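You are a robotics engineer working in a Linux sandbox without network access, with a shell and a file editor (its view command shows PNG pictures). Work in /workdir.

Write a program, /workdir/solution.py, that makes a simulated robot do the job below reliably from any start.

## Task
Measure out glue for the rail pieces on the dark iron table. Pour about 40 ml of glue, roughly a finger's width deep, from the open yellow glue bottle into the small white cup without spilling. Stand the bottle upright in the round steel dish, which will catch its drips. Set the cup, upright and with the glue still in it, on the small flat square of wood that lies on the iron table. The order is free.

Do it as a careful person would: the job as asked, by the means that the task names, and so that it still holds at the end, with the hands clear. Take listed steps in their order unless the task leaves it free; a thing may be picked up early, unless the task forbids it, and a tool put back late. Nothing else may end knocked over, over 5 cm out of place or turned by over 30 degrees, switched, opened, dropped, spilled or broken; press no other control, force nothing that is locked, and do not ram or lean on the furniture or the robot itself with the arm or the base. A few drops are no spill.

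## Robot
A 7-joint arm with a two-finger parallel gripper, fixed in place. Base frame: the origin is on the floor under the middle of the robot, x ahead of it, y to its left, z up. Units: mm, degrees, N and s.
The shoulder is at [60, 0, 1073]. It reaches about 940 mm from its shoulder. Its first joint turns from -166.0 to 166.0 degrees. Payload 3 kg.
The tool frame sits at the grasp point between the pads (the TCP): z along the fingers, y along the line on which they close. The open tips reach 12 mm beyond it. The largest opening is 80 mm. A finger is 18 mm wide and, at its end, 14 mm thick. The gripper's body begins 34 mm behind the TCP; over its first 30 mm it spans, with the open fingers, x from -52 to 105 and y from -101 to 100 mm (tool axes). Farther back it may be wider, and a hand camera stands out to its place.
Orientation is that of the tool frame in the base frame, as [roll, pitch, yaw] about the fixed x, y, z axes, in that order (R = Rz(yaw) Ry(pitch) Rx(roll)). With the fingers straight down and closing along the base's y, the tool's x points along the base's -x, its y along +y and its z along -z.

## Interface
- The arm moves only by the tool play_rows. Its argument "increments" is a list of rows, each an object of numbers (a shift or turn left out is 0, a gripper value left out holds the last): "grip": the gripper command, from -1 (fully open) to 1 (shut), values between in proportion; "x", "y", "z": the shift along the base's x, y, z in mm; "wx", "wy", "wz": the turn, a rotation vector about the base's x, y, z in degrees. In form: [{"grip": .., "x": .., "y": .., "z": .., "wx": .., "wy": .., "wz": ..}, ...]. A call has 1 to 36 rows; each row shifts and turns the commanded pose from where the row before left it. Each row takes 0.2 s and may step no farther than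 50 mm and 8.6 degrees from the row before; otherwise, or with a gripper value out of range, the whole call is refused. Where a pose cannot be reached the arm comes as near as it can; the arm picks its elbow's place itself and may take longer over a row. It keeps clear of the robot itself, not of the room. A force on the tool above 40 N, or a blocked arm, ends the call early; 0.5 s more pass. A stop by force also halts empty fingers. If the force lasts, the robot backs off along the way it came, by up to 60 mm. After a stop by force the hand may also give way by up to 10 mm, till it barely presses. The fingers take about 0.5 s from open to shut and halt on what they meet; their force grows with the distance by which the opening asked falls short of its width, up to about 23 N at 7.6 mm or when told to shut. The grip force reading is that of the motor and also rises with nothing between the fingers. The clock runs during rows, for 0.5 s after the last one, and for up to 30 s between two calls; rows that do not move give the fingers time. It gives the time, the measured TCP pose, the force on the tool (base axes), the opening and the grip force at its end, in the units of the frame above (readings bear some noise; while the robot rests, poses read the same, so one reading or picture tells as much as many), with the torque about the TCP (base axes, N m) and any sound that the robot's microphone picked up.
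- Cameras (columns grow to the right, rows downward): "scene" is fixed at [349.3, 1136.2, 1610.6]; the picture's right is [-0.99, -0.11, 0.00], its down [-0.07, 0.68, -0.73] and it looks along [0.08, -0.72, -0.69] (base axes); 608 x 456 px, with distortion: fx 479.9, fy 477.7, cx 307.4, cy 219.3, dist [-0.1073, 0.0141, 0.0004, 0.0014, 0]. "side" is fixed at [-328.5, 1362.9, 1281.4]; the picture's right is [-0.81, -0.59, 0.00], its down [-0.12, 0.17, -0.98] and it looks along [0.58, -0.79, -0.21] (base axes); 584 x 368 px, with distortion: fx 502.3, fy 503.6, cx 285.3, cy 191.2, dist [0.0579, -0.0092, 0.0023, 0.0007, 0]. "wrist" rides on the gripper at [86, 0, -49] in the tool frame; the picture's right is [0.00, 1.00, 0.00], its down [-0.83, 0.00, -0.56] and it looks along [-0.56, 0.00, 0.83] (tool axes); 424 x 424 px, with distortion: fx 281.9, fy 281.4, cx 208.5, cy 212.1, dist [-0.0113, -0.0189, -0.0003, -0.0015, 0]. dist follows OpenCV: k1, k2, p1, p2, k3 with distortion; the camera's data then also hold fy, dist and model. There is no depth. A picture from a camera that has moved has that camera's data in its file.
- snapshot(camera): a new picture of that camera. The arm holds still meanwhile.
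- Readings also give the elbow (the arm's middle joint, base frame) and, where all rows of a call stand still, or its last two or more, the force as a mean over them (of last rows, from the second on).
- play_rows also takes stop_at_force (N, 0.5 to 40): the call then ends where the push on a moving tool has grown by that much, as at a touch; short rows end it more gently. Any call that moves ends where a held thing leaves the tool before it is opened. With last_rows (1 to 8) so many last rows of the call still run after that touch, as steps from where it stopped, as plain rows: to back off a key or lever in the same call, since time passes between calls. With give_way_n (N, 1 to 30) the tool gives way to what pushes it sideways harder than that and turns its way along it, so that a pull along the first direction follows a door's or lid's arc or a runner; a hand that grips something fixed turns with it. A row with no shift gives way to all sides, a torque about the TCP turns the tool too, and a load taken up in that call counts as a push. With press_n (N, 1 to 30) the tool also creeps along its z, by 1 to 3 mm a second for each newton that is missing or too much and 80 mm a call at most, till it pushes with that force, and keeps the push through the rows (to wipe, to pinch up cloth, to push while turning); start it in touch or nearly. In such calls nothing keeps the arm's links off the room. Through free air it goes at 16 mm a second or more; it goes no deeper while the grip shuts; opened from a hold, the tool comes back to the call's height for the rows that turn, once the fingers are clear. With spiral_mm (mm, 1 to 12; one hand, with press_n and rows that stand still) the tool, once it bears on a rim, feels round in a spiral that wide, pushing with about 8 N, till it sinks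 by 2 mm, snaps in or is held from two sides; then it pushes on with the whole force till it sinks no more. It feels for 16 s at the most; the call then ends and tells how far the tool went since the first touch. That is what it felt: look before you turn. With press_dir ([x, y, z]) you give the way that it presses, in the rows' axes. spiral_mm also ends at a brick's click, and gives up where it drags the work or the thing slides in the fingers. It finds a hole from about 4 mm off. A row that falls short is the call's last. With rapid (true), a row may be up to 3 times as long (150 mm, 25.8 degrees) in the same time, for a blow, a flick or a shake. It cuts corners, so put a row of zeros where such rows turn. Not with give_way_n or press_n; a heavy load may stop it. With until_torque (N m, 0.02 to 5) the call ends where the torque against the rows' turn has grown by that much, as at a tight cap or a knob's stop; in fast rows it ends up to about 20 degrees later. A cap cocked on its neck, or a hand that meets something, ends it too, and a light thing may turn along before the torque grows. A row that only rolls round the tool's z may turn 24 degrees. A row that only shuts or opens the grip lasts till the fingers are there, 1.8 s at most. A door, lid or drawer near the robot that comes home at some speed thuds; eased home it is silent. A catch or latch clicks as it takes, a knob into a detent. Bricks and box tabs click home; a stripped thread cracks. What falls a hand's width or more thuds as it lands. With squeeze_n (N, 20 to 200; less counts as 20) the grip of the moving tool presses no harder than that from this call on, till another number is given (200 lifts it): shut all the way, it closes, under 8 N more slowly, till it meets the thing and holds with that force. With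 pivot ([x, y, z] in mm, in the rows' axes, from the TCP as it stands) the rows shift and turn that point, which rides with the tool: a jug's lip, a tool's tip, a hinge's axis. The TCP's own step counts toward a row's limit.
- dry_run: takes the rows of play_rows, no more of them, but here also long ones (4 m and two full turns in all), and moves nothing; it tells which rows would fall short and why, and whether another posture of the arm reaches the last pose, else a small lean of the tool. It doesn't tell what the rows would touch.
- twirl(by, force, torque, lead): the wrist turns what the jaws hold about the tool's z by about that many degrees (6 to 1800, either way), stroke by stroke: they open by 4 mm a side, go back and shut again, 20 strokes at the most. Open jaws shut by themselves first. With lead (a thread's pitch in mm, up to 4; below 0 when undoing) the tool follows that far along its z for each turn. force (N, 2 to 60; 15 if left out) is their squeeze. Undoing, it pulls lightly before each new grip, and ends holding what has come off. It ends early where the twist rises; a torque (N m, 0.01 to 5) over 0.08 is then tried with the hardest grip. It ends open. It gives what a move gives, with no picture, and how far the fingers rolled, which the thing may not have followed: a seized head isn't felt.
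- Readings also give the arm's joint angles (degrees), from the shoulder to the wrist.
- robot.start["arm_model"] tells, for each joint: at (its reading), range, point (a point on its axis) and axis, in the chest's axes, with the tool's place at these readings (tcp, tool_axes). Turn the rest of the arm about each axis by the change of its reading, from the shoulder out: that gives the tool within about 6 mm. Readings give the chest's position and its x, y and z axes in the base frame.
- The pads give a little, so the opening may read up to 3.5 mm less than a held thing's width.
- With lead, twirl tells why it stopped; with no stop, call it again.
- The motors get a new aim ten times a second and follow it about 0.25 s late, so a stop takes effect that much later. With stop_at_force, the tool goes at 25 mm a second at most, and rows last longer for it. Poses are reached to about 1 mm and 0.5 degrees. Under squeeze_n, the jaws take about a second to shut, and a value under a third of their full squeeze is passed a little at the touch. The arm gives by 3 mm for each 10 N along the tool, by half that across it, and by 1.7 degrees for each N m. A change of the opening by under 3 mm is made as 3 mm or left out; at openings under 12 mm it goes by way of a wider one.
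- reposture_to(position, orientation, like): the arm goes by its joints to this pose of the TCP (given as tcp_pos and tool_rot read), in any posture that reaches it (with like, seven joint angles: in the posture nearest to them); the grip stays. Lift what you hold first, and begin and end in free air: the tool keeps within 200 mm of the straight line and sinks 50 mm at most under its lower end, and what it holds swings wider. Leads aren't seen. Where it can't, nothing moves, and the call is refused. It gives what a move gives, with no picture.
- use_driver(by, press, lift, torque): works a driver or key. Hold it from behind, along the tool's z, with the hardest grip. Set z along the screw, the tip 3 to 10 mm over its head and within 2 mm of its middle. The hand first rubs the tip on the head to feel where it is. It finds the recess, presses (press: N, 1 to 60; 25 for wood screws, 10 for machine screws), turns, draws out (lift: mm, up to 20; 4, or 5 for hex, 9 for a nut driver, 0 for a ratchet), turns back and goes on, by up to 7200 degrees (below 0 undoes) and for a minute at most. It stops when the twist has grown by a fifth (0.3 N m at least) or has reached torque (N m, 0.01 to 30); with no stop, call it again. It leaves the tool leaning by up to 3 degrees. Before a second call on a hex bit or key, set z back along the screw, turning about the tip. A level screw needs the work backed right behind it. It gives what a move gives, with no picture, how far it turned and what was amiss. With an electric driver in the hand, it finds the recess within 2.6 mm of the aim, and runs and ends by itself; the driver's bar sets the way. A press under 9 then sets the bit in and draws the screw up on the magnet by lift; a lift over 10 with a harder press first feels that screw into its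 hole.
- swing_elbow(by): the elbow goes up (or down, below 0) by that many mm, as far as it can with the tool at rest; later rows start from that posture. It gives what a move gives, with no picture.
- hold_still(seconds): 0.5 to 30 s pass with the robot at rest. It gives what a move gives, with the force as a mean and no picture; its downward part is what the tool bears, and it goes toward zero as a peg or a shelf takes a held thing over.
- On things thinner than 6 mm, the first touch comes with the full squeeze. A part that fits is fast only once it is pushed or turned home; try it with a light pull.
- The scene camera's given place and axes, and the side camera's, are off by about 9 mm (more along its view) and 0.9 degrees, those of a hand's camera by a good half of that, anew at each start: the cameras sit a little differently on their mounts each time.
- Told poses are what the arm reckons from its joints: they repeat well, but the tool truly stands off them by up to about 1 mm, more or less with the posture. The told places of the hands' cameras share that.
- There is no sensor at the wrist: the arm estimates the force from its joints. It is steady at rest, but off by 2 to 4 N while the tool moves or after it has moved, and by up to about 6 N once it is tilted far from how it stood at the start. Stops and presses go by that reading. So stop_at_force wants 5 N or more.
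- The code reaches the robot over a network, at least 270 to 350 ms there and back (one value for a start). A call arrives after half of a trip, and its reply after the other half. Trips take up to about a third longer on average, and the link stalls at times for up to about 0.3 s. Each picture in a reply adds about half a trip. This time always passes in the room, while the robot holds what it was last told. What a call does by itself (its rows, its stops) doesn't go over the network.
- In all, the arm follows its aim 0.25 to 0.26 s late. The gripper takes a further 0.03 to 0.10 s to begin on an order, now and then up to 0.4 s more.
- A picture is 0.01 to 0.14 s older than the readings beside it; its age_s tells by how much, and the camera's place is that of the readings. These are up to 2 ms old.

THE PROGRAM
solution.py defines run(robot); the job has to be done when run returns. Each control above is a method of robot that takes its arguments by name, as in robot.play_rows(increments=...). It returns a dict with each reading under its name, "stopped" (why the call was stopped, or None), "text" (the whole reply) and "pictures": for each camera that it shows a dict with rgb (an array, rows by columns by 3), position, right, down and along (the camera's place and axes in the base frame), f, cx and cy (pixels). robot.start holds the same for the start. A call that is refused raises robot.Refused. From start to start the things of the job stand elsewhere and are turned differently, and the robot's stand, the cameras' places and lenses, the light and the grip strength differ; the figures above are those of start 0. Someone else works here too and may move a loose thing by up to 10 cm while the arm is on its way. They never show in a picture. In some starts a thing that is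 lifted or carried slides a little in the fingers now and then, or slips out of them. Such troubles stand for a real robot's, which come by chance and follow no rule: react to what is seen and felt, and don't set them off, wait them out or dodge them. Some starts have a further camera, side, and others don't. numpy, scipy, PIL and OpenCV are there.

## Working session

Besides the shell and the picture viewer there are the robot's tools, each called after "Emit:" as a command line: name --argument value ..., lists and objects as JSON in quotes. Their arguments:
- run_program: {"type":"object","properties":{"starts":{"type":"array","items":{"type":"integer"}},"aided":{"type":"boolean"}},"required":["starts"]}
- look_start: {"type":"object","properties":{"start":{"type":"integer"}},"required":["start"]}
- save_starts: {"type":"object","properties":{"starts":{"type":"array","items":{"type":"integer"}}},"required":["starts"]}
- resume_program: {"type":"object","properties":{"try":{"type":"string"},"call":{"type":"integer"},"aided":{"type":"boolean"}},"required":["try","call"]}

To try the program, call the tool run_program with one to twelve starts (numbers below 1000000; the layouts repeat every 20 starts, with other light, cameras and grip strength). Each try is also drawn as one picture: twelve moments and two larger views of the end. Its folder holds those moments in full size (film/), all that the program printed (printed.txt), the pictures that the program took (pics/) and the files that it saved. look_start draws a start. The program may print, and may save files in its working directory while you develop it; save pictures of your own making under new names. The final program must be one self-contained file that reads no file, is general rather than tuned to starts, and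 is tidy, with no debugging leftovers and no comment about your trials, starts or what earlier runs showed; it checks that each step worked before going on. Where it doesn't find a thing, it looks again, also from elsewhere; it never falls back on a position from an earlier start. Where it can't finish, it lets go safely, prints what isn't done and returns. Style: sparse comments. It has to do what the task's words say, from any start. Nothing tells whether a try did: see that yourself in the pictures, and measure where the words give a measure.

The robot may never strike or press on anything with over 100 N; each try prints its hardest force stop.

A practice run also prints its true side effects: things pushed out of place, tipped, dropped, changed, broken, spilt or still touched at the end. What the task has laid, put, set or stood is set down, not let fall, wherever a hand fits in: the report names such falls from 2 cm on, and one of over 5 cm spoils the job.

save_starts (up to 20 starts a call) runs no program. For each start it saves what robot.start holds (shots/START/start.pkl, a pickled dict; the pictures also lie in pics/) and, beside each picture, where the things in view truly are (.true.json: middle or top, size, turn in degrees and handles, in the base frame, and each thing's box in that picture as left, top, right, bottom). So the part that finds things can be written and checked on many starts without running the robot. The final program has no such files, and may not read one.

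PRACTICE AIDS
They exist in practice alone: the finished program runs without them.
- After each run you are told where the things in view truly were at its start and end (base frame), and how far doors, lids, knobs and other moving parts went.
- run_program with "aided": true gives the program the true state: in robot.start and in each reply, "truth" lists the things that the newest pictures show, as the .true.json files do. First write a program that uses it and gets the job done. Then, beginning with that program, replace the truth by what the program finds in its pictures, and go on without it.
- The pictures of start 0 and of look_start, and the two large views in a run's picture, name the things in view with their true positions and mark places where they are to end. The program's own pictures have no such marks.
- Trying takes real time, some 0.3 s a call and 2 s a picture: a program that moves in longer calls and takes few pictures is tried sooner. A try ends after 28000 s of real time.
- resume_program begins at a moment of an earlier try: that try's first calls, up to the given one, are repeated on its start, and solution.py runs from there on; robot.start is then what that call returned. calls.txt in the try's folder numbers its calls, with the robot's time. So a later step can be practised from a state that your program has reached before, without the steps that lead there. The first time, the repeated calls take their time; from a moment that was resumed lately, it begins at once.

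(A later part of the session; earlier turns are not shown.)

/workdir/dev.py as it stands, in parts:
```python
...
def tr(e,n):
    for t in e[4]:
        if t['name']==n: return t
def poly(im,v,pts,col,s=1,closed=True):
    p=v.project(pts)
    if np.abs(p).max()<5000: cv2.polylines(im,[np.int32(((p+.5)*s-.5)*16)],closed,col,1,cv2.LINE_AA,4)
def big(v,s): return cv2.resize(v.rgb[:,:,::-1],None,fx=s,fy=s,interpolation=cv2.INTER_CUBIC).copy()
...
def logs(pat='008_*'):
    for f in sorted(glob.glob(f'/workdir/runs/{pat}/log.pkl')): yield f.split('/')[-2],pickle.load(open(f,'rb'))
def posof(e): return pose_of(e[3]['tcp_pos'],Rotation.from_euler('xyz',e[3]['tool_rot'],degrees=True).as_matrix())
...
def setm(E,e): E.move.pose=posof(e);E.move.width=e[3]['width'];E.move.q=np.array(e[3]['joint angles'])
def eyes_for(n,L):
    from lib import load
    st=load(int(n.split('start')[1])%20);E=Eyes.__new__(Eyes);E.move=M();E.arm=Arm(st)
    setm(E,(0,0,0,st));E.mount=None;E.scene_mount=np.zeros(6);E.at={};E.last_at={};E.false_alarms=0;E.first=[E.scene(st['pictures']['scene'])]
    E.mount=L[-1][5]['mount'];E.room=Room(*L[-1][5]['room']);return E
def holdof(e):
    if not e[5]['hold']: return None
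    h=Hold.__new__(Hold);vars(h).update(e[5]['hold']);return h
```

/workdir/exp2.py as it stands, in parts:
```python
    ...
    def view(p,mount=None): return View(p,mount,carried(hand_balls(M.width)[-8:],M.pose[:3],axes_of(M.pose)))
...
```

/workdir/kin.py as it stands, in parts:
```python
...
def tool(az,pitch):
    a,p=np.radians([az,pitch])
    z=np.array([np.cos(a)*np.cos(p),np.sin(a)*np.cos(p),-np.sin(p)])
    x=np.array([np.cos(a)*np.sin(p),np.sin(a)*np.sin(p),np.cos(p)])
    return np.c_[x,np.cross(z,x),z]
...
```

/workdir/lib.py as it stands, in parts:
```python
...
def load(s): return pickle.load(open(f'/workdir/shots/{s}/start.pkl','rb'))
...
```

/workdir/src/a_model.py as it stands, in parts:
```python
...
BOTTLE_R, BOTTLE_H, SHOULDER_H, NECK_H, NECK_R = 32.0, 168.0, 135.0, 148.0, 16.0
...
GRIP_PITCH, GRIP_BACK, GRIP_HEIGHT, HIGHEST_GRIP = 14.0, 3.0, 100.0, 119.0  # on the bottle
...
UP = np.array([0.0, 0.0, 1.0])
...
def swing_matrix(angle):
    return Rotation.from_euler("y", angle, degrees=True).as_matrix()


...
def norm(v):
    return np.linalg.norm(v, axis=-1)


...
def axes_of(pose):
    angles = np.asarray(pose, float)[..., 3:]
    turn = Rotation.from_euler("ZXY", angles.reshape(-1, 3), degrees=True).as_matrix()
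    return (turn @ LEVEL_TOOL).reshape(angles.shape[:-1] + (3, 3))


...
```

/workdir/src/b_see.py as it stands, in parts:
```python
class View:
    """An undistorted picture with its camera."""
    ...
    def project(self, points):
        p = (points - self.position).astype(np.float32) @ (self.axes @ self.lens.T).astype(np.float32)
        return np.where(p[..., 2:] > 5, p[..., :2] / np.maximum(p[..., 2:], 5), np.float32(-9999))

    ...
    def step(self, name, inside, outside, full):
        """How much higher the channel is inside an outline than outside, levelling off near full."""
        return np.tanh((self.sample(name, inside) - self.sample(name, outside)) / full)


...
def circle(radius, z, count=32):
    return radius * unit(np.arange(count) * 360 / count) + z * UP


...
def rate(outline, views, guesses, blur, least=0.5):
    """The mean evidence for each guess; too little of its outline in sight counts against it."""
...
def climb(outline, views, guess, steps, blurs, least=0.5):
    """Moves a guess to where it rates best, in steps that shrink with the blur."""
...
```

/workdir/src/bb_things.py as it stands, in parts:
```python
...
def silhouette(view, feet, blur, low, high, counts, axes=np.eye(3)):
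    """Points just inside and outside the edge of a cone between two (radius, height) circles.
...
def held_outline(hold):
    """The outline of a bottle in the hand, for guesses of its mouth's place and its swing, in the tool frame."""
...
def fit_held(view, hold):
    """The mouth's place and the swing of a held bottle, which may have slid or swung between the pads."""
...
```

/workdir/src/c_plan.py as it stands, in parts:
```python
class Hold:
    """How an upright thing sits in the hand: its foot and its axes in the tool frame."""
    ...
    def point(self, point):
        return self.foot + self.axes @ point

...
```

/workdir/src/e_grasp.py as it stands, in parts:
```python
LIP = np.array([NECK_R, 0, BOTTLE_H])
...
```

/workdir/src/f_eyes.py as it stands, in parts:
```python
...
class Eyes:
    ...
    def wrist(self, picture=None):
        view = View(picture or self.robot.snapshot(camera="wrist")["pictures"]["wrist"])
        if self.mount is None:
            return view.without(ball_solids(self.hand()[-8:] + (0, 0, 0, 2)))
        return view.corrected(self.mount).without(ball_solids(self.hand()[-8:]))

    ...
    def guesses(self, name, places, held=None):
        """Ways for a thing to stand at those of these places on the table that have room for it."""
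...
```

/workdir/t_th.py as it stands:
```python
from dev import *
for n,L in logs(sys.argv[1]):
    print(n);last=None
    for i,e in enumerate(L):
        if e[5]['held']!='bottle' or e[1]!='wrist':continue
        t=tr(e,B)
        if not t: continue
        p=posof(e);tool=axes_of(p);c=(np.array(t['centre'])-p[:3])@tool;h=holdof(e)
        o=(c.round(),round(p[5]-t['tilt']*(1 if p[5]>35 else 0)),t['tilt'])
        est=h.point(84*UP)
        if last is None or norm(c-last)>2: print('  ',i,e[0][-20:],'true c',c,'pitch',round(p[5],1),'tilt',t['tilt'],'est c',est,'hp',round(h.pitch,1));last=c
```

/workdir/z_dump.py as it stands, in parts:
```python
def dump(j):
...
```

```bash
cd /workdir && cat dev.py; python t_th.py '027_start506' | head -40; sed -n 1,206p src/b_see.py | sed -n 1,125p
```

```text
import pickle,glob,json,sys,os
for f in sorted(glob.glob('/workdir/src/[a-y]*_*.py')):
    exec(compile(open(f).read(),f,'exec'))
from lib import mont
np.set_printoptions(precision=1,suppress=True,linewidth=160)
B,C,D,Wd='glue bottle','glue cup','steel parts dish','rail offcut'
def tr(e,n):
    for t in e[4]:
        if t['name']==n: return t
def poly(im,v,pts,col,s=1,closed=True):
    p=v.project(pts)
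    if np.abs(p).max()<5000: cv2.polylines(im,[np.int32(((p+.5)*s-.5)*16)],closed,col,1,cv2.LINE_AA,4)
def big(v,s): return cv2.resize(v.rgb[:,:,::-1],None,fx=s,fy=s,interpolation=cv2.INTER_CUBIC).copy()
NM={'bottle':B,'cup':C,'dish':D,'wood':Wd}
def logs(pat='008_*'):
    for f in sorted(glob.glob(f'/workdir/runs/{pat}/log.pkl')): yield f.split('/')[-2],pickle.load(open(f,'rb'))
def posof(e): return pose_of(e[3]['tcp_pos'],Rotation.from_euler('xyz',e[3]['tool_rot'],degrees=True).as_matrix())
def tplace(e,n):
    t=e[5]['T'][NM[n]];z=t['foot_top_z'][0]
    return np.r_[t['centre'][:2],min((TABLE,TABLE+WOOD_H,TABLE+DISH_FLOOR),key=lambda a:abs(a-z))]
def thold(e):
    t=tr(e,B);p=posof(e);ax=Rotation.from_euler('ZY',[p[3],t['tilt'] if p[5]>35 else 0],degrees=True).as_matrix()
    return np.array(t['centre'])-84*ax[:,2],ax
def survs(f='surv.pkl'):
    for n,d in pickle.load(open(f,'rb')).items():
        V=[]
        for a in d['V']: v=View.__new__(View);vars(v).update(a);V.append(v)
        yield n,V,Room(*d['room']),d['T']
class M: pass
def setm(E,e): E.move.pose=posof(e);E.move.width=e[3]['width'];E.move.q=np.array(e[3]['joint angles'])
def eyes_for(n,L):
    from lib import load
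    st=load(int(n.split('start')[1])%20);E=Eyes.__new__(Eyes);E.move=M();E.arm=Arm(st)
    setm(E,(0,0,0,st));E.mount=None;E.scene_mount=np.zeros(6);E.at={};E.last_at={};E.false_alarms=0;E.first=[E.scene(st['pictures']['scene'])]
    E.mount=L[-1][5]['mount'];E.room=Room(*L[-1][5]['room']);return E
def holdof(e):
    if not e[5]['hold']: return None
    h=Hold.__new__(Hold);vars(h).update(e[5]['hold']);return h
027_start506
   32 pour/take/check_hold true c [-25.1   0.1  12.9] pitch 14.3 tilt 0 est c [-24.9  -0.2  12.3] hp 14.1
   41 trickle/gauge/gauge true c [-24.2  -0.1  15.4] pitch 72.2 tilt 52 est c [-24.9  -0.2  12.3] hp 14.1
   49 trickle/gauge/gauge true c [-23.3  -0.1  17.6] pitch 85.7 tilt 60 est c [-26.   -0.6  11.6] hp 18.3


class View:
    """An undistorted picture with its camera."""

    def __init__(self, picture):
        self.axes = Rotation.from_matrix(np.c_[picture["right"], picture["down"], picture["along"]]).as_matrix()
        self.position = np.array(picture["position"], float)
        self.lens = np.array([[picture["f"], 0, picture["cx"]],
                              [0, picture.get("fy", picture["f"]), picture["cy"]], [0, 0, 1]])
        size = picture["rgb"].shape[1::-1]
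        u, v = cv2.initUndistortRectifyMap(self.lens, np.array(picture.get("dist", [0.0] * 5)), None, self.lens,
                                           size, cv2.CV_32FC1)
        self.rgb = cv2.remap(picture["rgb"], u, v, cv2.INTER_CUBIC)
        self.seen = ((u > 1) & (v > 1) & (u < size[0] - 2) & (v < size[1] - 2)).astype(np.uint8)
        self.channels = {}

    def corrected(self, mount):
        """The view with its camera shifted (mm) and turned (degrees) in its own axes."""
        view = copy.copy(self)
        view.position = self.position + self.axes @ mount[:3]
        view.axes = self.axes @ Rotation.from_rotvec(mount[3:], degrees=True).as_matrix()
        return view

    def without(self, solids):
        """The view less what these convex sets of points cover."""
        view = copy.copy(self)
        view.seen, view.channels = self.seen.copy(), {}
        for points in solids:
            pixels = self.project(points)
            pixels = pixels[pixels[:, 0] != -9999]
            if len(pixels) > 2:
                cv2.fillConvexPoly(view.seen, cv2.convexHull(np.int32(pixels)), 0)
        return view

    def project(self, points):
        p = (points - self.position).astype(np.float32) @ (self.axes @ self.lens.T).astype(np.float32)
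        return np.where(p[..., 2:] > 5, p[..., :2] / np.maximum(p[..., 2:], 5), np.float32(-9999))

    def pixel_at(self, point):
        """The size of a pixel there, in mm."""
        return min(norm(point - self.position) / self.lens[0, 0], 2.5)

    def rays(self, pixels):
        rays = np.c_[pixels, np.ones(len(pixels))] @ np.linalg.inv(self.lens).T @ self.axes.T
        return rays / norm(rays)[:, None]

    def channel(self, name):
        if name not in self.channels:
            r, g, b = np.moveaxis(cv2.GaussianBlur(self.rgb.astype(np.float32), (0, 0), 0.6), -1, 0) + 15
            self.channels[name] = np.where(self.seen, {
                "bright": lambda: np.log(r + g + b),
                "white": lambda: np.log(np.minimum(np.minimum(r, g), b)),
                "red": lambda: np.log(r),
                "warm": lambda: np.log(r / b),
                "yellow": lambda: np.log(g / b),
                "green": lambda: np.log(g / r),
                "blue": lambda: np.clip(np.log(b / r), 0.45, 1.0),
            }[name](), np.float32(np.nan))
        return self.channels[name]

    def sample(self, name, points):
        """The channel's values where the points appear; NaN for those out of sight."""
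        pixels = self.project(points).reshape(-1, points.shape[-2], 2)
        values = [cv2.remap(self.channel(name), part, None, cv2.INTER_LINEAR, borderValue=np.nan)
                  for part in np.array_split(pixels, len(pixels) // 30000 + 1)]
        return np.concatenate(values).reshape(points.shape[:-1])

    def step(self, name, inside, outside, full):
        """How much higher the channel is inside an outline than outside, levelling off near full."""
        return np.tanh((self.sample(name, inside) - self.sample(name, outside)) / full)


def placed(points, guesses):
    """The points as each guess (x, y, z, turn) would put them."""
    return points @ np.swapaxes(yaw_matrix(guesses[:, 3]), 1, 2) + guesses[:, None, :3]


def circle(radius, z, count=32):
    return radius * unit(np.arange(count) * 360 / count) + z * UP


def ball_solids(balls):
    around = grid(*[(-1, 0, 1)] * 3)
    return balls[:, None, :3] + 1.1 * balls[:, None, 3:] * around / np.maximum(norm(around), 1)[:, None]


def grid(*ranges):
    return np.stack(np.meshgrid(*ranges, indexing="ij"), -1).reshape(-1, len(ranges)).astype(float)


def rate(outline, views, guesses, blur, least=0.5):
    """The mean evidence for each guess; too little of its outline in sight counts against it."""
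    scores = []
    for part in np.array_split(guesses, len(guesses) // 4000 + 1):
        evidence = np.stack([outline(view, part, max(blur, 2 * view.pixel_at(part[0, :3]))) for view in views], 1)
        count = np.maximum(np.isfinite(evidence).sum((1, 2)), least * evidence.shape[2] * len(views) ** 0.5)
        scores.append(np.nansum(evidence, (1, 2)) / count)
    return np.concatenate(scores)


def climb(outline, views, guess, steps, blurs, least=0.5):
    """Moves a guess to where it rates best, in steps that shrink with the blur."""
    around = grid(*[np.array([0, -1, 1, -2, 2]) * step if step else [0] for step in steps])
    for blur in blurs:
        for _ in range(6):
            guesses = guess + around * blur / 3
            scores = rate(outline, views, guesses, blur, least)
            guess = guesses[scores.argmax()]
            if scores.argmax() == 0:
                break
    return guess, scores.max()


def search(outline, views, guesses, steps, blurs, least=0.5):
    """The best place for an outline among rough guesses, and its rating."""
    scores = rate(outline, views, guesses, blurs[0], least)
    found = []
    for _ in range(5):
        if scores.max() > 0.5 * max([score for _, score in found], default=-2):
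            best = guesses[scores.argmax()]
            found.append(climb(outline, views, best, steps, blurs, least))
            scores[norm(guesses[:, :2] - best[:2]) < 4 * blurs[0]] = -2
    return max(found, key=lambda item: item[1])
```

```bash
cd /workdir && cat > t_h4.py <<'EOF'
from dev import *
n,L=next(logs(sys.argv[1]))
E=eyes_for(n,L)
ims=[]
for i,e in enumerate(L):
    if e[5]['held']!='bottle' or e[1]!='wrist':continue
    t=tr(e,B)
    if not t: continue
    p=posof(e);tool=axes_of(p);c=(np.array(t['centre'])-p[:3])@tool;h=holdof(e)
    print(i,e[0][-24:],'true c',c,'pitch',round(p[5],1),'tilt',t['tilt'],'est c',h.point(84*UP),'hp',round(h.pitch,1), {k:v for k,v in t.items() if k not in('name','centre','tilt','box')} if i==72 else '')
    if i>82:break
EOF
python t_h4.py 027_start506 | cut -c1-260
```

```text
32 pour/take/check_hold true c [-25.1   0.1  12.9] pitch 14.3 tilt 0 est c [-24.9  -0.2  12.3] hp 14.1 
33 pour/carry/check_hold true c [-25.1  -0.1  12.1] pitch 14.4 tilt 0 est c [-24.9  -0.2  12.3] hp 14.1 
34 pour/settled true c [-25.1  -0.1  12.1] pitch 14.4 tilt 0 est c [-24.9  -0.2  12.3] hp 14.1 
36 pour/gauge/gauge true c [-25.    0.4  13. ] pitch 64.0 tilt 50 est c [-24.9  -0.2  12.3] hp 14.1 
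37 trickle/gauge/gauge true c [-25.    0.4  13. ] pitch 64.0 tilt 49 est c [-24.9  -0.2  12.3] hp 14.1 
38 trickle/gauge/gauge true c [-25.   -0.8  12.7] pitch 65.9 tilt 51 est c [-24.9  -0.2  12.3] hp 14.1 
39 trickle/gauge/gauge true c [-24.7   0.5  12.3] pitch 67.9 tilt 53 est c [-24.9  -0.2  12.3] hp 14.1 
40 trickle/gauge/gauge true c [-23.8   0.1  13.6] pitch 70.3 tilt 54 est c [-24.9  -0.2  12.3] hp 14.1 
41 trickle/gauge/gauge true c [-24.2  -0.1  15.4] pitch 72.2 tilt 52 est c [-24.9  -0.2  12.3] hp 14.1 
42 trickle/gauge/gauge true c [-23.8  -0.2  15.6] pitch 73.9 tilt 52 est c [-25.7  -0.6  10.1] hp 15.8 
43 trickle/gauge/gauge true c [-23.7  -0.   15.7] pitch 75.8 tilt 54 est c [-25.7  -0.6  10.1] hp 15.8 
44 trickle/gauge/gauge true c [-23.9  -0.1  15.7] pitch 77.6 tilt 55 est c [-25.7  -0.6  10.1] hp 15.8 
45 trickle/gauge/gauge true c [-23.7  -0.   15.1] pitch 79.4 tilt 57 est c [-26.   -0.6  11.6] hp 18.3 
46 trickle/gauge/gauge true c [-22.8  -0.1  16.5] pitch 81.2 tilt 58 est c [-26.   -0.6  11.6] hp 18.3 
47 trickle/gauge/gauge true c [-22.9   0.3  16.1] pitch 82.6 tilt 59 est c [-26.   -0.6  11.6] hp 18.3 
48 trickle/gauge/gauge true c [-22.9   0.4  16.3] pitch 84.2 tilt 60 est c [-26.   -0.6  11.6] hp 18.3 
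49 trickle/gauge/gauge true c [-23.3  -0.1  17.6] pitch 85.7 tilt 60 est c [-26.   -0.6  11.6] hp 18.3 
50 trickle/gauge/gauge true c [-23.1   0.   18.2] pitch 87.4 tilt 61 est c [-26.   -0.6  11.6] hp 18.3 
51 trickle/gauge/gauge true c [-23.   -0.   17.5] pitch 88.7 tilt 62 est c [-26.   -0.6  11.6] hp 18.3 
52 trickle/gauge/gauge true c [-23.   -0.4  18.4] pitch 90.0 tilt 63 est c [-26.   -0.6  11.6] hp 18.3 
53 trickle/gauge/gauge true c [-23.   -0.4  18. ] pitch 91.3 tilt 65 est c [-26.   -0.6  11.6] hp 18.3 
54 trickle/gauge/gauge true c [-22.7   0.2  18.2] pitch 92.4 tilt 66 est c [-28.3  -0.4  12.3] hp 19.1 
55 trickle/gauge/gauge true c [-22.7  -0.3  18. ] pitch 93.4 tilt 67 est c [-28.3  -0.4  12.3] hp 19.1 
56 trickle/gauge/gauge true c [-22.6  -0.3  17.7] pitch 94.8 tilt 68 est c [-28.3  -0.4  12.3] hp 19.1 
57 trickle/gauge/gauge true c [-22.8   0.5  18.9] pitch 95.7 tilt 69 est c [-28.3  -0.4  12.3] hp 19.1 
58 trickle/gauge/gauge true c [-23.   -0.4  18.4] pitch 97.0 tilt 70 est c [-28.3  -0.4  12.3] hp 19.1 
59 trickle/gauge/gauge true c [-23.2  -0.3  18.1] pitch 97.7 tilt 71 est c [-28.3  -0.4  12.3] hp 19.1 
60 trickle/gauge/gauge true c [-22.7   0.2  18.5] pitch 99.0 tilt 72 est c [-28.3  -0.4  12.3] hp 19.1 
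61 trickle/gauge/gauge true c [-22.7  -0.1  18.1] pitch 99.8 tilt 73 est c [-28.3  -0.4  12.3] hp 19.1 
62 pour/gauge/gauge true c [-22.5  -0.2  18.3] pitch 90.0 tilt 63 est c [-28.3  -0.4  12.3] hp 19.1 
63 pour/gauge/gauge true c [-22.5  -0.2  18.3] pitch 90.0 tilt 63 est c [-28.3  -0.4  12.3] hp 19.1 
64 pour/gauge/gauge true c [-22.5  -0.2  18.3] pitch 90.0 tilt 63 est c [-28.3  -0.4  12.3] hp 19.1 
65 trickle/gauge/gauge true c [-22.1   0.2  17.9] pitch 97.8 tilt 71 est c [-28.3  -0.4  12.3] hp 19.1 
66 trickle/gauge/gauge true c [-22.4  -0.9  18.6] pitch 99.0 tilt 72 est c [-28.3  -0.4  12.3] hp 19.1 
67 trickle/gauge/gauge true c [-22.4  -0.7  18.1] pitch 99.9 tilt 73 est c [-28.3  -0.4  12.3] hp 19.1 
68 trickle/gauge/gauge true c [-22.4   0.6  18.5] pitch 101.1 tilt 74 est c [-28.3  -0.4  12.3] hp 19.1 
69 pour/gauge/gauge true c [-22.6   0.3  18. ] pitch 91.0 tilt 64 est c [-28.3  -0.4  12.3] hp 19.1 
70 pour/gauge/gauge true c [-22.6   0.3  18. ] pitch 91.0 tilt 64 est c [-28.3  -0.4  12.3] hp 19.1 
71 pour/gauge/gauge true c [-22.6   0.3  18. ] pitch 91.0 tilt 64 est c [-28.3  -0.4  12.3] hp 19.1 
72 put/carry/check_hold true c [-22.9   0.3  18.3] pitch 15.7 tilt 12 est c [-29.2  -0.6   7.1] hp 15.7 {'size': [64.0, 64.0, 168.0], 'yaw': -172.0, 'foot_top_z': [922.0, 1100.0]}
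73 put/set_down/settled true c [-22.4   0.4  18.1] pitch 21.7 tilt 6 est c [-44.1   0.5  20.8] hp 21.8 
75 put/set_down/settled true c [-22.9   0.7  17.8] pitch 21.7 tilt 6 est c [-44.1   0.5  20.8] hp 21.8 
77 put/set_down true c [-22.2  -0.1  17.9] pitch 21.7 tilt 6 est c [-44.1   0.5  20.8] hp 21.8 
79 t_aside/carry/check_hold true c [-22.6  -0.7  18.3] pitch 22.0 tilt 5 est c [-44.1   0.5  20.8] hp 21.8 
80 t_aside/carry/check_hold true c [-22.   -0.1  19.1] pitch 22.1 tilt 5 est c [-44.1   0.5  20.8] hp 21.8 
81 t_aside/carry/check_hold true c [-22.6   0.   19.1] pitch 21.9 tilt 5 est c [-44.1   0.5  20.8] hp 21.8 
82 t_aside/carry/check_hold true c [-22.4  -0.7  17.8] pitch 22.0 tilt 5 est c [-44.1   0.5  20.8] hp 21.8 
83 t_aside/carry/check_hold true c [-22.6   0.6  18.4] pitch 22.1 tilt 5 est c [-44.1   0.5  20.8] hp 21.8 
```

```bash
cd /workdir && cat > t_h5.py <<'EOF'
from dev import *
n,L=next(logs(sys.argv[1]))
E=eyes_for(n,L)
ims=[]
def truehold(e,h0):
    t=tr(e,B);p=posof(e);tool=axes_of(p);c=(np.array(t['centre'])-p[:3])@tool
    h=copy.copy(h0)
    hp=p[5]-t['tilt'] if p[5]>35 else p[5]+t['tilt']
    h.axes=swing_matrix(hp-h0.pitch)@h0.axes;h.pitch=hp;h.foot=c-84*h.axes[:,2];return h
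for i in map(int,sys.argv[2:]):
    e=L[i];setm(E,e);v=copy.copy(E.wrist(e[2]));tool=axes_of(E.move.pose)
    v.position,v.axes=(v.position-E.move.pose[:3])@tool,tool.T@v.axes
    im=big(v,1.6)
    h=holdof(L[i+1]);ht=truehold(e,h)
    for hh,col in ((h,(0,0,255)),(ht,(0,255,0))):
        for r,z in ((NECK_R,BOTTLE_H),(NECK_R,NECK_H),(BOTTLE_R,SHOULDER_H)):
            poly(im,v,hh.foot+circle(r,z,48)@hh.axes.T,col,1.6)
        g=np.r_[hh.point(BOTTLE_H*UP),0][None]
        print(i,g,hh.pitch,[rate(held_outline(hh),[v],g,b) for b in (2.5,1.3)], rate(held_outline(hh),[v],g,1.3)[0].round(2))
    ims.append(im)
cv2.imwrite('h5.png',np.vstack([np.hstack(ims[:2]),np.hstack(ims[2:4])]))
EOF
python t_h5.py 027_start506 33 44 58 72
```

```text
33 [[56.6  0.1 -8.2  0. ]] 14.098989681167744 [array([0.8]), array([0.7])] 0.67
33 [[56.3  0.2 -8.7  0. ]] 14.387893323218956 [array([0.7]), array([0.6])] 0.61
44 [[ 53.7  -0.3 -14.8   0. ]] 18.33232301450108 [array([0.9]), array([0.8])] 0.84
44 [[ 53.7   0.2 -16.5   0. ]] 22.59910314687191 [array([0.8]), array([0.6])] 0.63
58 [[ 51.1  -0.2 -15.3   0. ]] 19.13232301450108 [array([0.8]), array([0.7])] 0.66
58 [[ 51.8  -0.1 -19.7   0. ]] 27.000675627281552 [array([0.6]), array([0.5])] 0.53
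72 [[ 33.9   0.8 -10.4   0. ]] 21.798989681167747 [array([1.]), array([0.9])] 0.93
72 [[ 51.5   0.5 -20.7   0. ]] 27.6997954002581 [array([0.7]), array([0.5])] 0.52
```

View /workdir/h5.png

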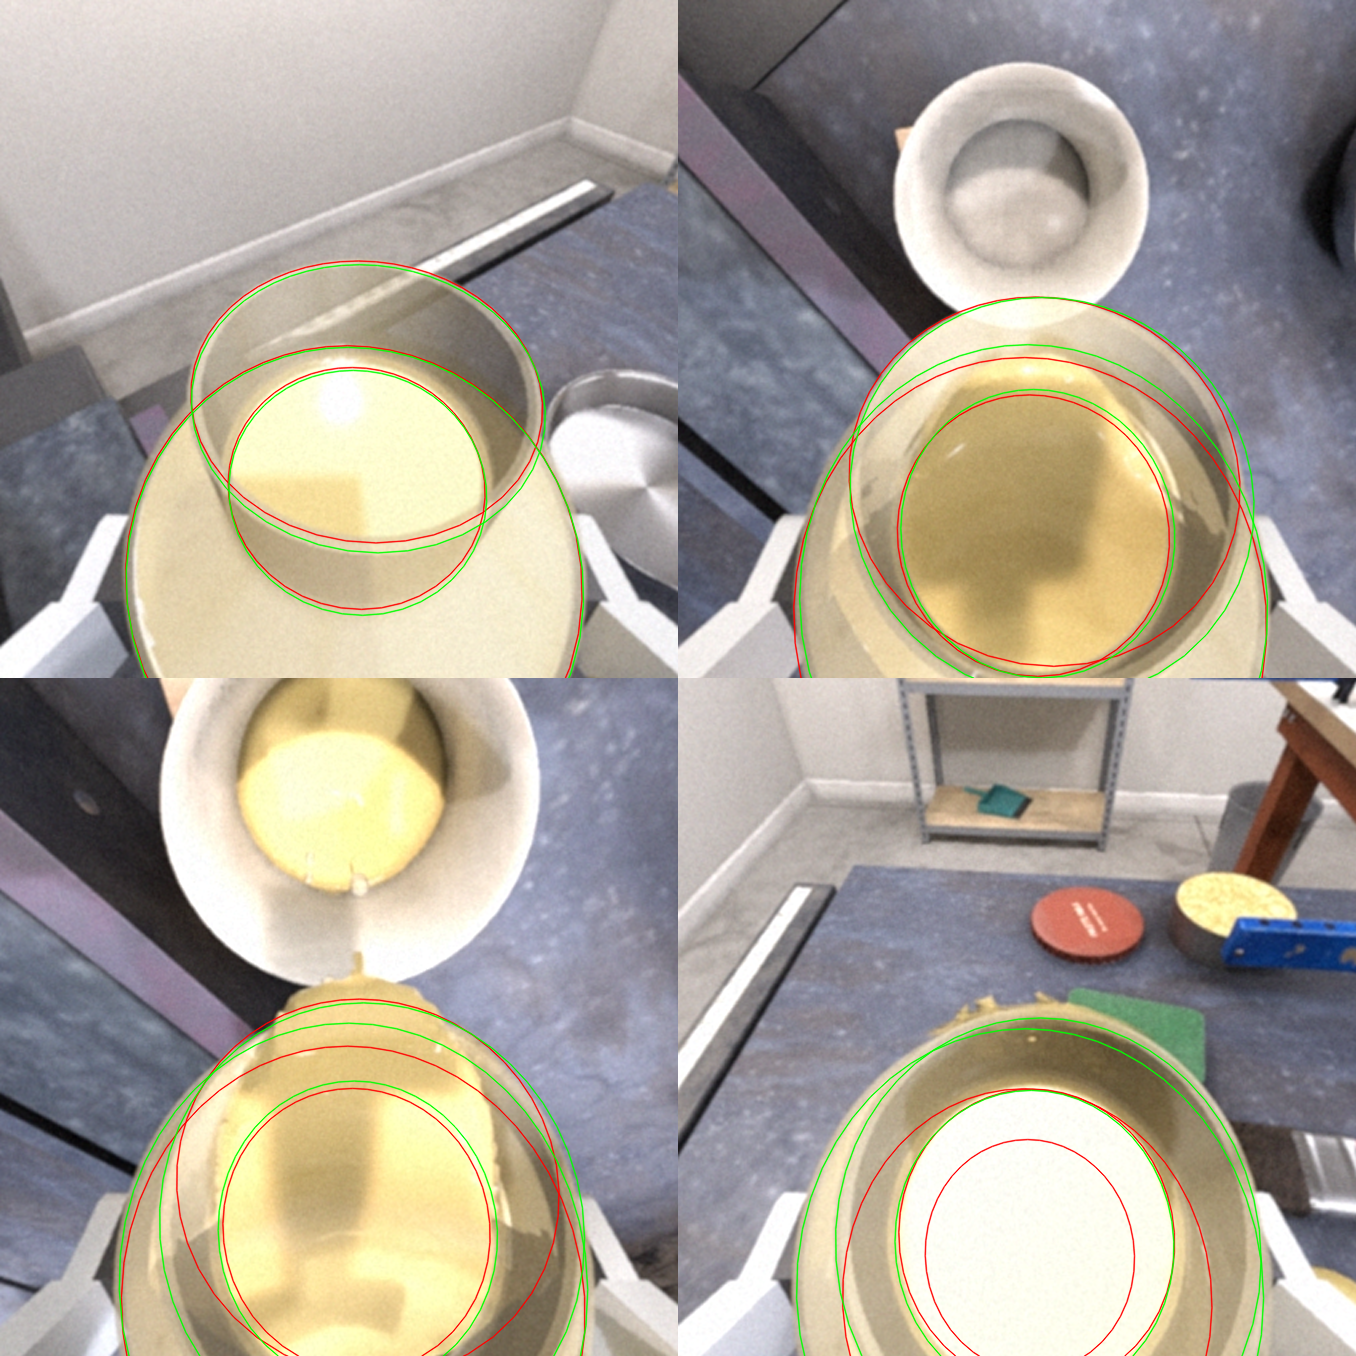

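```bash
cd /workdir && cat > mk_held.py <<'EOF'
from dev import *
out=[]
for n,L in logs('*'):
    E=eyes_for(n,L);h0=None;seq=[];hp=None
    for i,e in enumerate(L):
        if e[5]['held']!='bottle':
            if seq: out.append((n,vars(h0),seq))
            h0=None;seq=[];continue
        if e[1]!='wrist' or not tr(e,B) or not('gauge' in e[0] or 'check_hold' in e[0]):continue
        if not 55<e[3]['width']<68: continue
        if h0 is None: h0=holdof(e);hp=h0.pitch
        if len(seq)>6 and 'trickle' in e[0] and i%3: continue
        if 'put_aside' in e[0] or 't_aside' in e[0]:
            if sum('aside' in s[1] for s in seq)>3: continue
        setm(E,e);v=copy.copy(E.wrist(e[2]));p=E.move.pose;tool=axes_of(p)
        v.position,v.axes=(v.position-p[:3])@tool,tool.T@v.axes
        t=tr(e,B);c=(np.array(t['centre'])-p[:3])@tool
        if p[5]>40: hp=p[5]-t['tilt']
        else: hp=min((p[5]-t['tilt'],p[5]+t['tilt']),key=lambda a:abs(a-hp-.5))
        ax=swing_matrix(hp-h0.pitch)@h0.axes;v.channels={}
        seq.append((i,e[0],vars(v),c-84*ax[:,2],ax,hp))
    if seq: out.append((n,vars(h0),seq))
pickle.dump(out,open('held.pkl','wb'))
for n,h,s in out: print(n,len(s),'h0',round(-h['foot']@h['axes'][:,2]),'true h',round(-s[-1][3]@s[-1][4][:,2]),'swing',round(s[-1][5]-h['pitch']),'off',round(s[-1][3]@s[-1][4][:,0],1))
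EOF
python mk_held.py; ls -la held.pkl
```

```text
010_start10 19 h0 99 true h 100 swing 1 off 2.5
010_start13 19 h0 101 true h 100 swing 2 off 2.1
010_start15 20 h0 99 true h 99 swing 0 off 2.7
010_start15 11 h0 101 true h 101 swing 0 off 2.8
010_start16 20 h0 112 true h 127 swing 2 off -0.9
010_start17 22 h0 112 true h 112 swing 5 off 3.4
010_start18 20 h0 110 true h 110 swing 0 off 3.8
011_start100 21 h0 110 true h 110 swing 2 off 1.5
011_start101 21 h0 111 true h 110 swing 3 off 1.9
011_start102 22 h0 110 true h 111 swing 4 off 3.2
011_start103 20 h0 112 true h 113 swing 3 off 5.3
011_start104 33 h0 109 true h 107 swing 0 off 2.0
011_start106 22 h0 111 true h 117 swing 2 off 1.2
011_start107 20 h0 101 true h 101 swing 1 off 2.9
011_start112 2 h0 100 true h 100 swing 0 off 2.1
011_start112 18 h0 101 true h 100 swing 0 off 1.3
011_start114 1 h0 100 true h 100 swing 0 off 2.2
011_start114 21 h0 99 true h 107 swing 9 off 6.7
011_start119 21 h0 112 true h 121 swing 3 off 4.1
013_start112 2 h0 101 true h 101 swing 0 off 2.0
013_start112 26 h0 101 true h 112 swing 2 off -0.4
013_start114 24 h0 102 true h 118 swing 19 off 5.5
013_start205 21 h0 105 true h 105 swing 3 off 2.8
013_start208 19 h0 98 true h 98 swing 3 off 4.4
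013_start209 1 h0 106 true h 120 swing 0 off 1.0
013_start209 20 h0 105 true h 106 swing -1 off 4.0
013_start210 20 h0 100 true h 123 swing 0 off -0.6
013_start211 22 h0 100 true h 102 swing 10 off 5.9
013_start213 22 h0 102 true h 102 swing 4 off 8.1
014_start300 32 h0 109 true h 110 swing 1 off 2.0
014_start301 22 h0 110 true h 110 swing 2 off 2.3
014_start302 23 h0 110 true h 110 swing 6 off 3.3
014_start303 3 h0 111 true h 123 swing 0 off 1.4
014_start303 22 h0 100 true h 100 swing -3 off 0.3
014_start304 22 h0 99 true h 99 swing 2 off 2.5
014_start306 22 h0 110 true h 110 swing 1 off 3.0
014_start307 1 h0 100 true h 99 swing 0 off 3.1
014_start307 2 h0 100 true h 103 swing 1 off 3.0
014_start307 20 h0 101 true h 107 swing 1 off 3.2
014_start315 21 h0 102 true h 101 swing -2 off 5.3
014_start316 22 h0 110 true h 111 swing 3 off 4.5
014_start317 21 h0 109 true h 109 swing 1 off 3.4
014_start318 22 h0 109 true h 117 swing 3 off 3.8
014_start319 20 h0 109 true h 110 swing 1 off 3.6
021_start300 16 h0 111 true h 110 swing 2 off 2.1
021_start302 19 h0 110 true h 110 swing 7 off 4.1
021_start303 19 h0 109 true h 112 swing 5 off 3.8
021_start304 18 h0 100 true h 120 swing 0 off 4.0
021_start315 16 h0 100 true h 108 swing 5 off 4.7
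021_start316 18 h0 109 true h 111 swing -3 off 1.7
026_start506 16 h0 111 true h 111 swing 5 off 3.6
026_start507 17 h0 102 true h 102 swing 1 off 1.7
026_start515 16 h0 100 true h 100 swing 0 off 2.3
026_start516 18 h0 110 true h 110 swing 3 off 3.8
026_start519 17 h0 110 true h 110 swing 2 off 3.0
026_start602 19 h0 110 true h 115 swing 8 off 3.3
027_start506 26 h0 111 true h 112 swing 13 off 5.7
027_start605 17 h0 105 true h 105 swing 0 off 2.1
027_start608 19 h0 99 true h 98 swing 0 off 1.9
027_start611 19 h0 105 true h 106 swing 1 off 4.2
027_start614 17 h0 100 true h 100 swing 1 off 2.7
027_start617 17 h0 109 true h 110 swing 0 off 2.2
-rw-r--r-- 1 agent agent 812595202 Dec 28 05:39 held.pkl
```

```bash
cd /workdir && cat > t_h6.py <<'EOF'
from dev import *
import time
for f in sys.argv[1:]:
    if f.endswith('.py'): exec(open(f).read())
DATA=pickle.load(open('held.pkl','rb'))
def upd(hold,view):
    (*mouth, swing), score = fit_held(view, hold)
    if score > LEAST and (norm(mouth - hold.point(BOTTLE_H * UP)) > 2.5 or abs(swing) > 3):
        hold.axes, hold.pitch = swing_matrix(swing) @ hold.axes, hold.pitch + swing
        hold.foot = mouth - BOTTLE_H * hold.axes[:, 2]
    return score
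LEAST=globals().get('LEAST',0.5)
def mk(d): h=Hold.__new__(Hold);vars(h).update(d);return h
def one(k):
    n,h0,seq=DATA[k];h=mk(h0);o=[]
    for j,(i,tag,vv,foot,ax,hp) in enumerate(seq):
        if 'cold' in sys.argv:
            if j%3 and j!=len(seq)-1: continue
            h=mk(h0)
        v=View.__new__(View);vars(v).update(vv);v.channels={}
        s=upd(h,v)
        ef=(h.foot-foot)@ax;el=(h.point(LIP)-(foot+ax@LIP))@ax
        o.append((ef[0],ef[2],h.pitch-hp,norm(el),s,i))
    return n,np.array(o)
from multiprocessing import Pool
if __name__=='__main__':
    cv2.setNumThreads(1);t=time.time()
    with Pool(2) as P: R=P.map(one,range(len(DATA)),1)
    A=np.concatenate([o for _,o in R]);last=np.array([o[-1] for _,o in R])
    np.set_printoptions(precision=2)
    print('all rms',np.sqrt((A[:,:4]**2).mean(0)),'mean',A[:,:5].mean(0),'score pct',np.percentile(A[:,4],[0,2,10,50]),'t',round((time.time()-t)*2/len(A),2))
    print('last rms',np.sqrt((last[:,:4]**2).mean(0)),'mean',last[:,:4].mean(0))
    np.set_printoptions(precision=1)
    for n,o in R:
        m=np.abs(o[:,:4]).max(0)
        if m[1]>6 or m[2]>5.5 or m[3]>5: print(n,'max',m,'last',o[-1,:4],'at',o[np.abs(o[:,:4]).argmax(0),5])
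EOF
python t_h6.py; python t_h6.py cold
```

```text
all rms [4.38 2.24 1.73 3.07] mean [-1.12 -0.21 -0.59  2.02  0.79] score pct [0.5  0.68 0.72 0.79] t 0.24
last rms [4.66 3.86 1.81 4.55] mean [-1.54 -0.72 -0.8   2.72]
010_start16 max [15.4  4.3  5.6  3.7] last [10.7 -4.3  3.6  3.7] at [42. 67. 31. 67.]
013_start112 max [2.7 1.2 1.6 5.4] last [ 0.2 -1.2 -1.6  5.4] at [ 66. 106. 106. 106.]
013_start210 max [6.6 1.9 4.8 7.5] last [-4.5  1.9 -3.8  6.7] at [31. 67. 31. 31.]
014_start303 max [ 5.9  1.6  5.4 10.1] last [-0.4  0.  -1.2  3.2] at [33. 32. 33. 33.]
014_start303 max [ 2.2  1.4  5.  12.5] last [-1.4  0.4 -1.   1.6] at [51. 72. 51. 51.]
021_start302 max [14.7 23.   5.4 24.2] last [-10.8 -23.   -2.8  24.2] at [62. 65. 62. 65.]
021_start316 max [ 6.8  1.   4.8 10.7] last [4.6 1.  1.1 1.8] at [51. 67. 36. 36.]
027_start506 max [22.3 19.4  8.7 22.1] last [-14.5 -16.1  -5.3  18.3] at [66. 72. 60. 72.]
all rms [5.22 1.65 2.03 2.62] mean [-1.32 -0.16 -0.69  1.93  0.78] score pct [0.54 0.64 0.71 0.78] t 0.25
last rms [6.   1.45 2.43 2.79] mean [-2.15 -0.2  -1.15  2.35]
013_start112 max [2.7 1.2 1.6 5.4] last [ 0.2 -1.2 -1.6  5.4] at [ 66. 106. 106. 106.]
013_start114 max [31.3  8.2 10.9  3. ] last [-8.6 -1.9 -2.8  3. ] at [75. 75. 75. 82.]
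013_start210 max [4.7 1.8 3.9 6.7] last [-4.7  1.8 -3.9  6.7] at [67. 67. 67. 67.]
014_start303 max [10.4  1.   5.  12.5] last [9.  0.8 3.2 1.5] at [59. 56. 51. 51.]
021_start302 max [13.1 18.7  5.3 20.8] last [-9.6  0.3 -4.2  3.1] at [45. 45. 62. 45.]
027_start506 max [34.6 19.5 12.8 22.1] last [-31.5  -0.7 -12.    8.4] at [81. 72. 81. 72.]
```

```bash
cd /workdir && cat > t_h7.py <<'EOF'
from dev import *
DATA=pickle.load(open('held.pkl','rb'))
ims=[]
for a in sys.argv[1:]:
    n,i=a.split(':');i=int(i)
    cand=[(abs(s[0]-i),s) for m,h0,seq in DATA if m==n for s in seq]
    _,(i,tag,vv,foot,ax,hp)=min(cand,key=lambda c:c[0])
    v=View.__new__(View);vars(v).update(vv);v.channels={}
    im=big(v,1.2)
    for r,z in ((NECK_R,BOTTLE_H),(NECK_R,NECK_H),(BOTTLE_R,SHOULDER_H)):
        for p in v.project(foot+circle(r,z,36)@ax.T): cv2.circle(im,tuple(int(x) for x in p*1.2),1,(255,0,0),-1)
    cv2.putText(im,f'{n} {i} hp {hp:.0f}',(5,20),0,.6,(0,0,255),2)
    ims.append(im[130:])
    cv2.putText(ims[-1],f'{n} {i} hp {hp:.0f}',(5,20),0,.6,(0,0,255),2)
cv2.imwrite('h5.png',np.vstack([np.hstack(ims[k:k+3]) for k in range(0,len(ims),3)]))
EOF
python t_h7.py 021_start302:45 021_start302:62 021_start302:65 013_start114:75 013_start114:90 014_start303:51 021_start316:36 013_start210:67 010_start16:42
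```

```text
(no output)
```

View /workdir/h5.png

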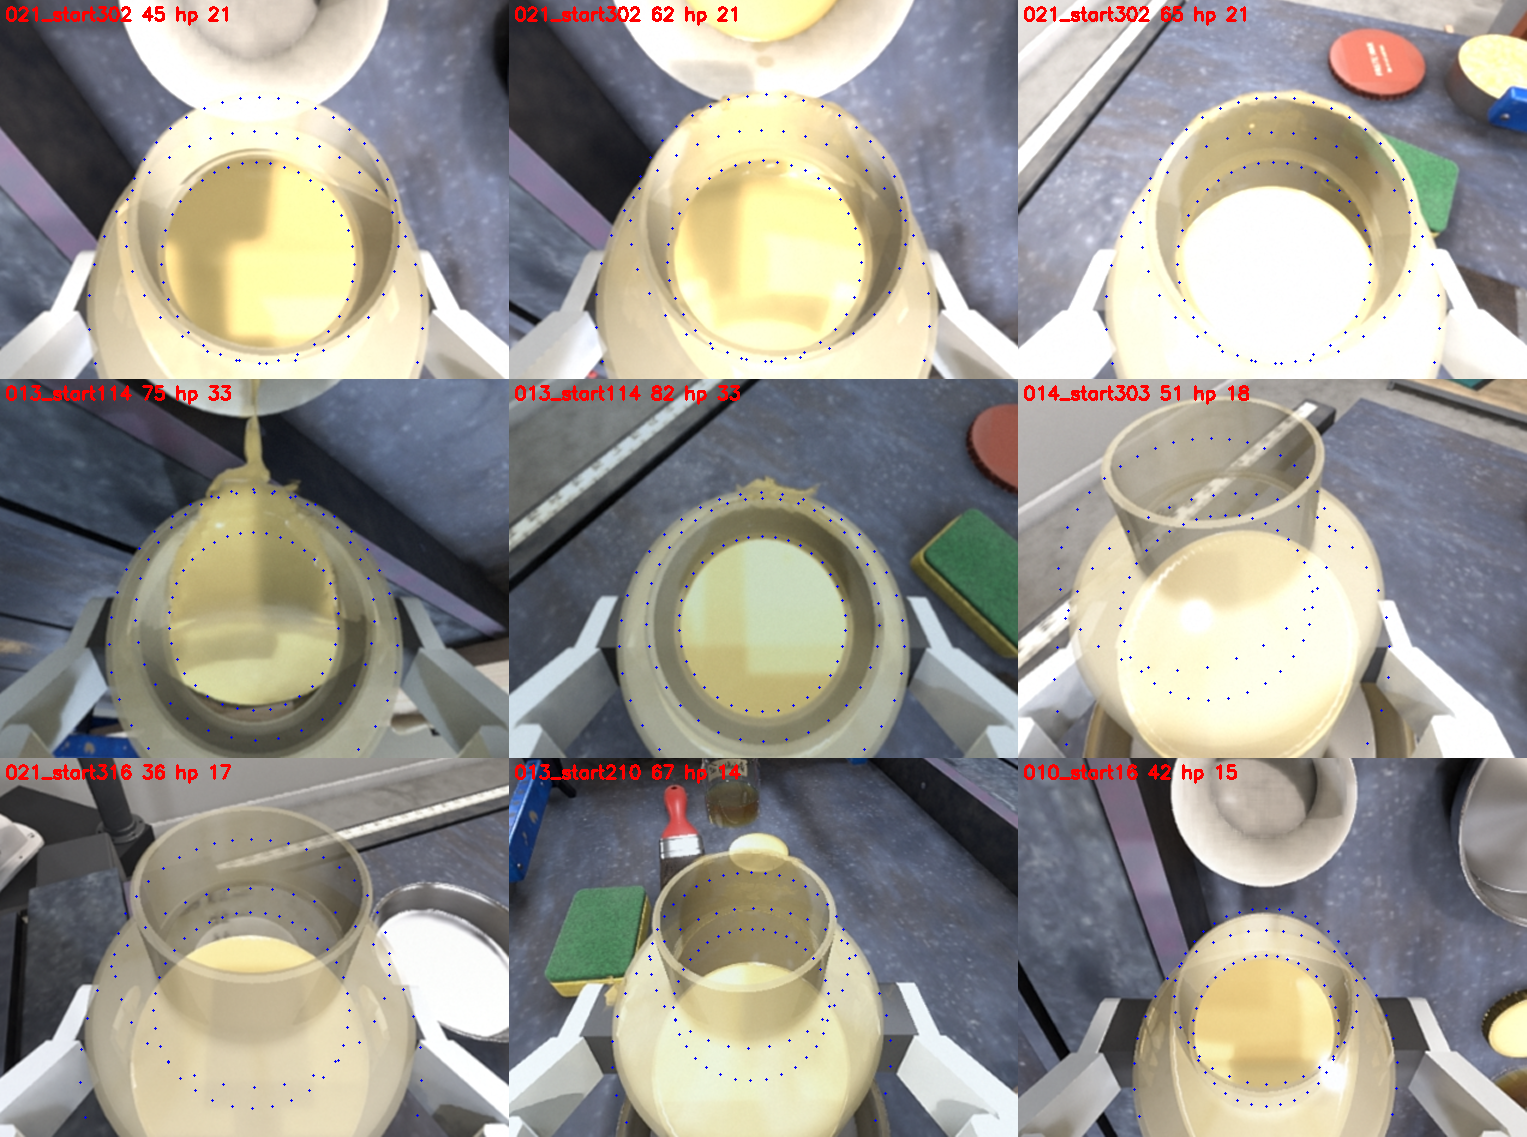

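```bash
cd /workdir && python - <<'EOF'
s=open('mk_held.py').read()
s=s.replace("seq.append((i,e[0],vars(v),c-84*ax[:,2],ax,hp))","hp2=2*p[5]-hp if p[5]<=40 else hp;ax2=swing_matrix(hp2-h0.pitch)@h0.axes;v.rgb=v.rgb.copy()\n        seq.append((i,e[0],vars(v),c-84*ax[:,2],ax,hp,(c-84*ax2[:,2],ax2,hp2)))").replace("for n,h,s in out: print","if 0:print")
open('mk_held.py','w').write(s)
s=open('t_h6.py').read()
s=s.replace("(i,tag,vv,foot,ax,hp) in","(i,tag,vv,foot,ax,hp,alt) in").replace("        ef=(h.foot","        foot,ax,hp=min(((foot,ax,hp),alt),key=lambda a:norm(h.point(LIP)-a[0]-a[1]@LIP))\n        ef=(h.foot")
open('t_h6.py','w').write(s)
s=open('t_h7.py').read()
s=s.replace("(i,tag,vv,foot,ax,hp)=","(i,tag,vv,foot,ax,hp,_)=")
open('t_h7.py','w').write(s)
EOF
python mk_held.py
cat > v1.py <<'EOF'
def held_outline(hold):
    def outline(view, guesses, blur):
        axes = swing_matrix(guesses[:, 3]) @ hold.axes
        feet = guesses[:, :3] - BOTTLE_H * axes[..., 2]
        lips = [feet[:, None] + circle(NECK_R + out * blur / 3, BOTTLE_H, 48) @ np.swapaxes(axes, 1, 2)
                for out in (-1, 1)]
        neck = silhouette(view, feet, blur / 2, (NECK_R, NECK_H + 6), (NECK_R, BOTTLE_H), (0, 3, 0), axes)
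        edges = np.concatenate([lips, neck], 2)
        mouth = np.maximum(np.abs(view.step("bright", *edges, 0.18)), np.abs(view.step("yellow", *edges, 0.09)))
        edges = silhouette(view, feet, 0.7 * blur, (BOTTLE_R, 100), (BOTTLE_R, SHOULDER_H), (0, 3, 36), axes)
        edges = np.delete(edges, np.s_[18:30], 2)
        body = np.maximum(view.step("bright", *edges, 0.18), view.step("yellow", *edges, 0.09))
        off_pads = np.abs((feet * axes[..., 0]).sum(1) - GRIP_BACK)
        change = 0.005 * norm(guesses[:, :3] - hold.point(BOTTLE_H * UP)) + 0.008 * np.abs(guesses[:, 3])
        return np.c_[mouth, body] - (change + 0.012 * off_pads)[:, None]
    return outline
EOF
python t_h6.py;python t_h6.py v1.py
```

```text
all rms [4.41 2.24 1.71 2.96] mean [-1.   -0.21 -0.52  1.95  0.79] score pct [0.5  0.68 0.72 0.79] t 0.25
last rms [4.72 3.89 1.78 4.35] mean [-0.96 -0.71 -0.42  2.48]
010_start16 max [15.4  4.3  5.6  3.7] last [10.7 -4.3  3.6  3.7] at [42. 67. 31. 67.]
021_start302 max [14.7 23.3  5.4 24.1] last [ -7.  -23.3  -0.8  24.1] at [62. 65. 62. 65.]
027_start506 max [22.3 19.4  8.7 22.1] last [-14.5 -16.1  -5.3  18.3] at [66. 72. 60. 72.]
all rms [4.41 2.24 1.71 2.96] mean [-1.   -0.21 -0.52  1.95  0.79] score pct [0.5  0.68 0.72 0.79] t 0.25
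last rms [4.72 3.89 1.78 4.35] mean [-0.96 -0.71 -0.42  2.48]
010_start16 max [15.4  4.3  5.6  3.7] last [10.7 -4.3  3.6  3.7] at [42. 67. 31. 67.]
021_start302 max [14.7 23.3  5.4 24.1] last [ -7.  -23.3  -0.8  24.1] at [62. 65. 62. 65.]
027_start506 max [22.3 19.4  8.7 22.1] last [-14.5 -16.1  -5.3  18.3] at [66. 72. 60. 72.]
```

```bash
cd /workdir && sed -i "s/    if f.endswith('.py'): exec(open(f).read())/    if f.endswith('.py'): exec(open(f).read(),vars(sys.modules['dev']))\nfrom dev import */" t_h6.py && python t_h6.py v1.py; python t_h6.py v1.py cold
```

```text
all rms [4.17 1.63 1.64 2.42] mean [-0.56 -0.01 -0.35  1.8   0.78] score pct [0.58 0.67 0.71 0.78] t 0.27
last rms [4.45 2.86 1.67 3.45] mean [-1.03 -0.21 -0.49  2.07]
010_start16 max [15.3  3.9  5.6  3.2] last [10.3 -3.9  3.6  3.2] at [31. 67. 31. 67.]
027_start506 max [24.2 20.3  9.6 22.6] last [-15.5 -20.3  -5.4  22.6] at [66. 82. 60. 82.]
all rms [5.03 1.46 1.96 2.39] mean [-0.72 -0.08 -0.41  1.8   0.76] score pct [0.51 0.62 0.69 0.77] t 0.27
last rms [5.93 1.31 2.33 2.2 ] mean [-1.01  0.08 -0.5   1.88]
013_start114 max [24.5  6.1  9.4  5.5] last [-8.5 -1.7 -2.7  2.7] at [66. 66. 80. 80.]
027_start506 max [33.3 19.5 12.9 21.7] last [-32.8   1.1 -12.9   8. ] at [63. 72. 69. 72.]
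```

```bash
cd /workdir && cat > t_h8.py <<'EOF'
from dev import *
DATA=pickle.load(open('held.pkl','rb'))
ims=[]
def mk(d): h=Hold.__new__(Hold);vars(h).update(d);return h
for f in sys.argv[1:]:
    if f.endswith('.py'): exec(open(f).read(),vars(sys.modules['dev']))
from dev import *
for a in sys.argv[1:]:
    if ':' not in a: continue
    n,i=a.split(':');i=int(i)
    cand=[(abs(s[0]-i),s,h0) for m,h0,seq in DATA if m==n for s in seq]
    _,(i,tag,vv,foot,ax,hp,_),h0=min(cand,key=lambda c:c[0])
    v=View.__new__(View);vars(v).update(vv);v.channels={};h=mk(h0)
    g,s=fit_held(v,h)
    gt=np.r_[foot+168*ax[:,2],hp-h.pitch]
    gt2,s2=climb(held_outline(h),[v],gt,(0.7,0.5,0.7,2),(1.3,))
    print(a,'fit',g,round(s,2),'true',gt,'->',gt2,round(s2,2))
    im=big(v,1.8)
    for gg,col in ((g,(0,0,255)),(gt2,(255,0,0))):
        axx=swing_matrix(gg[3])@h.axes;ft=gg[:3]-168*axx[:,2]
        for r,z in ((NECK_R,BOTTLE_H),(BOTTLE_R,SHOULDER_H)):
            for p in v.project(ft+circle(r,z,48)@axx.T): cv2.circle(im,tuple(int(x) for x in p*1.8),2,col,-1)
    ims.append(im[250:])
cv2.imwrite('h5.png',np.vstack([np.hstack(ims[k:k+2]) for k in range(0,len(ims),2)]))
EOF
python t_h8.py v1.py 027_start506:48 027_start506:63 027_start506:72 027_start506:82
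```

```text
027_start506:48 fit [ 52.8   0.5 -15.1   3.3] 0.75 true [ 53.7   0.7 -18.2  10.1] -> [ 52.8   0.  -16.6   8.4] 0.7
027_start506:63 fit [ 51.1  -0.1 -14.5  -0. ] 0.74 true [ 52.4   0.1 -19.8  12.9] -> [ 51.5  -0.1 -18.3   9.4] 0.58
027_start506:72 fit [ 34.    0.8 -10.6   8.4] 0.69 true [ 51.5   0.5 -20.7  13.6] -> [ 53.    0.3 -18.9   8.4] 0.56
027_start506:82 fit [ 51.9  -0.1 -14.6  -0. ] 0.65 true [ 52.5  -0.5 -20.3  12.9] -> [ 53.1  -1.6 -21.2  10.3] 0.53
```

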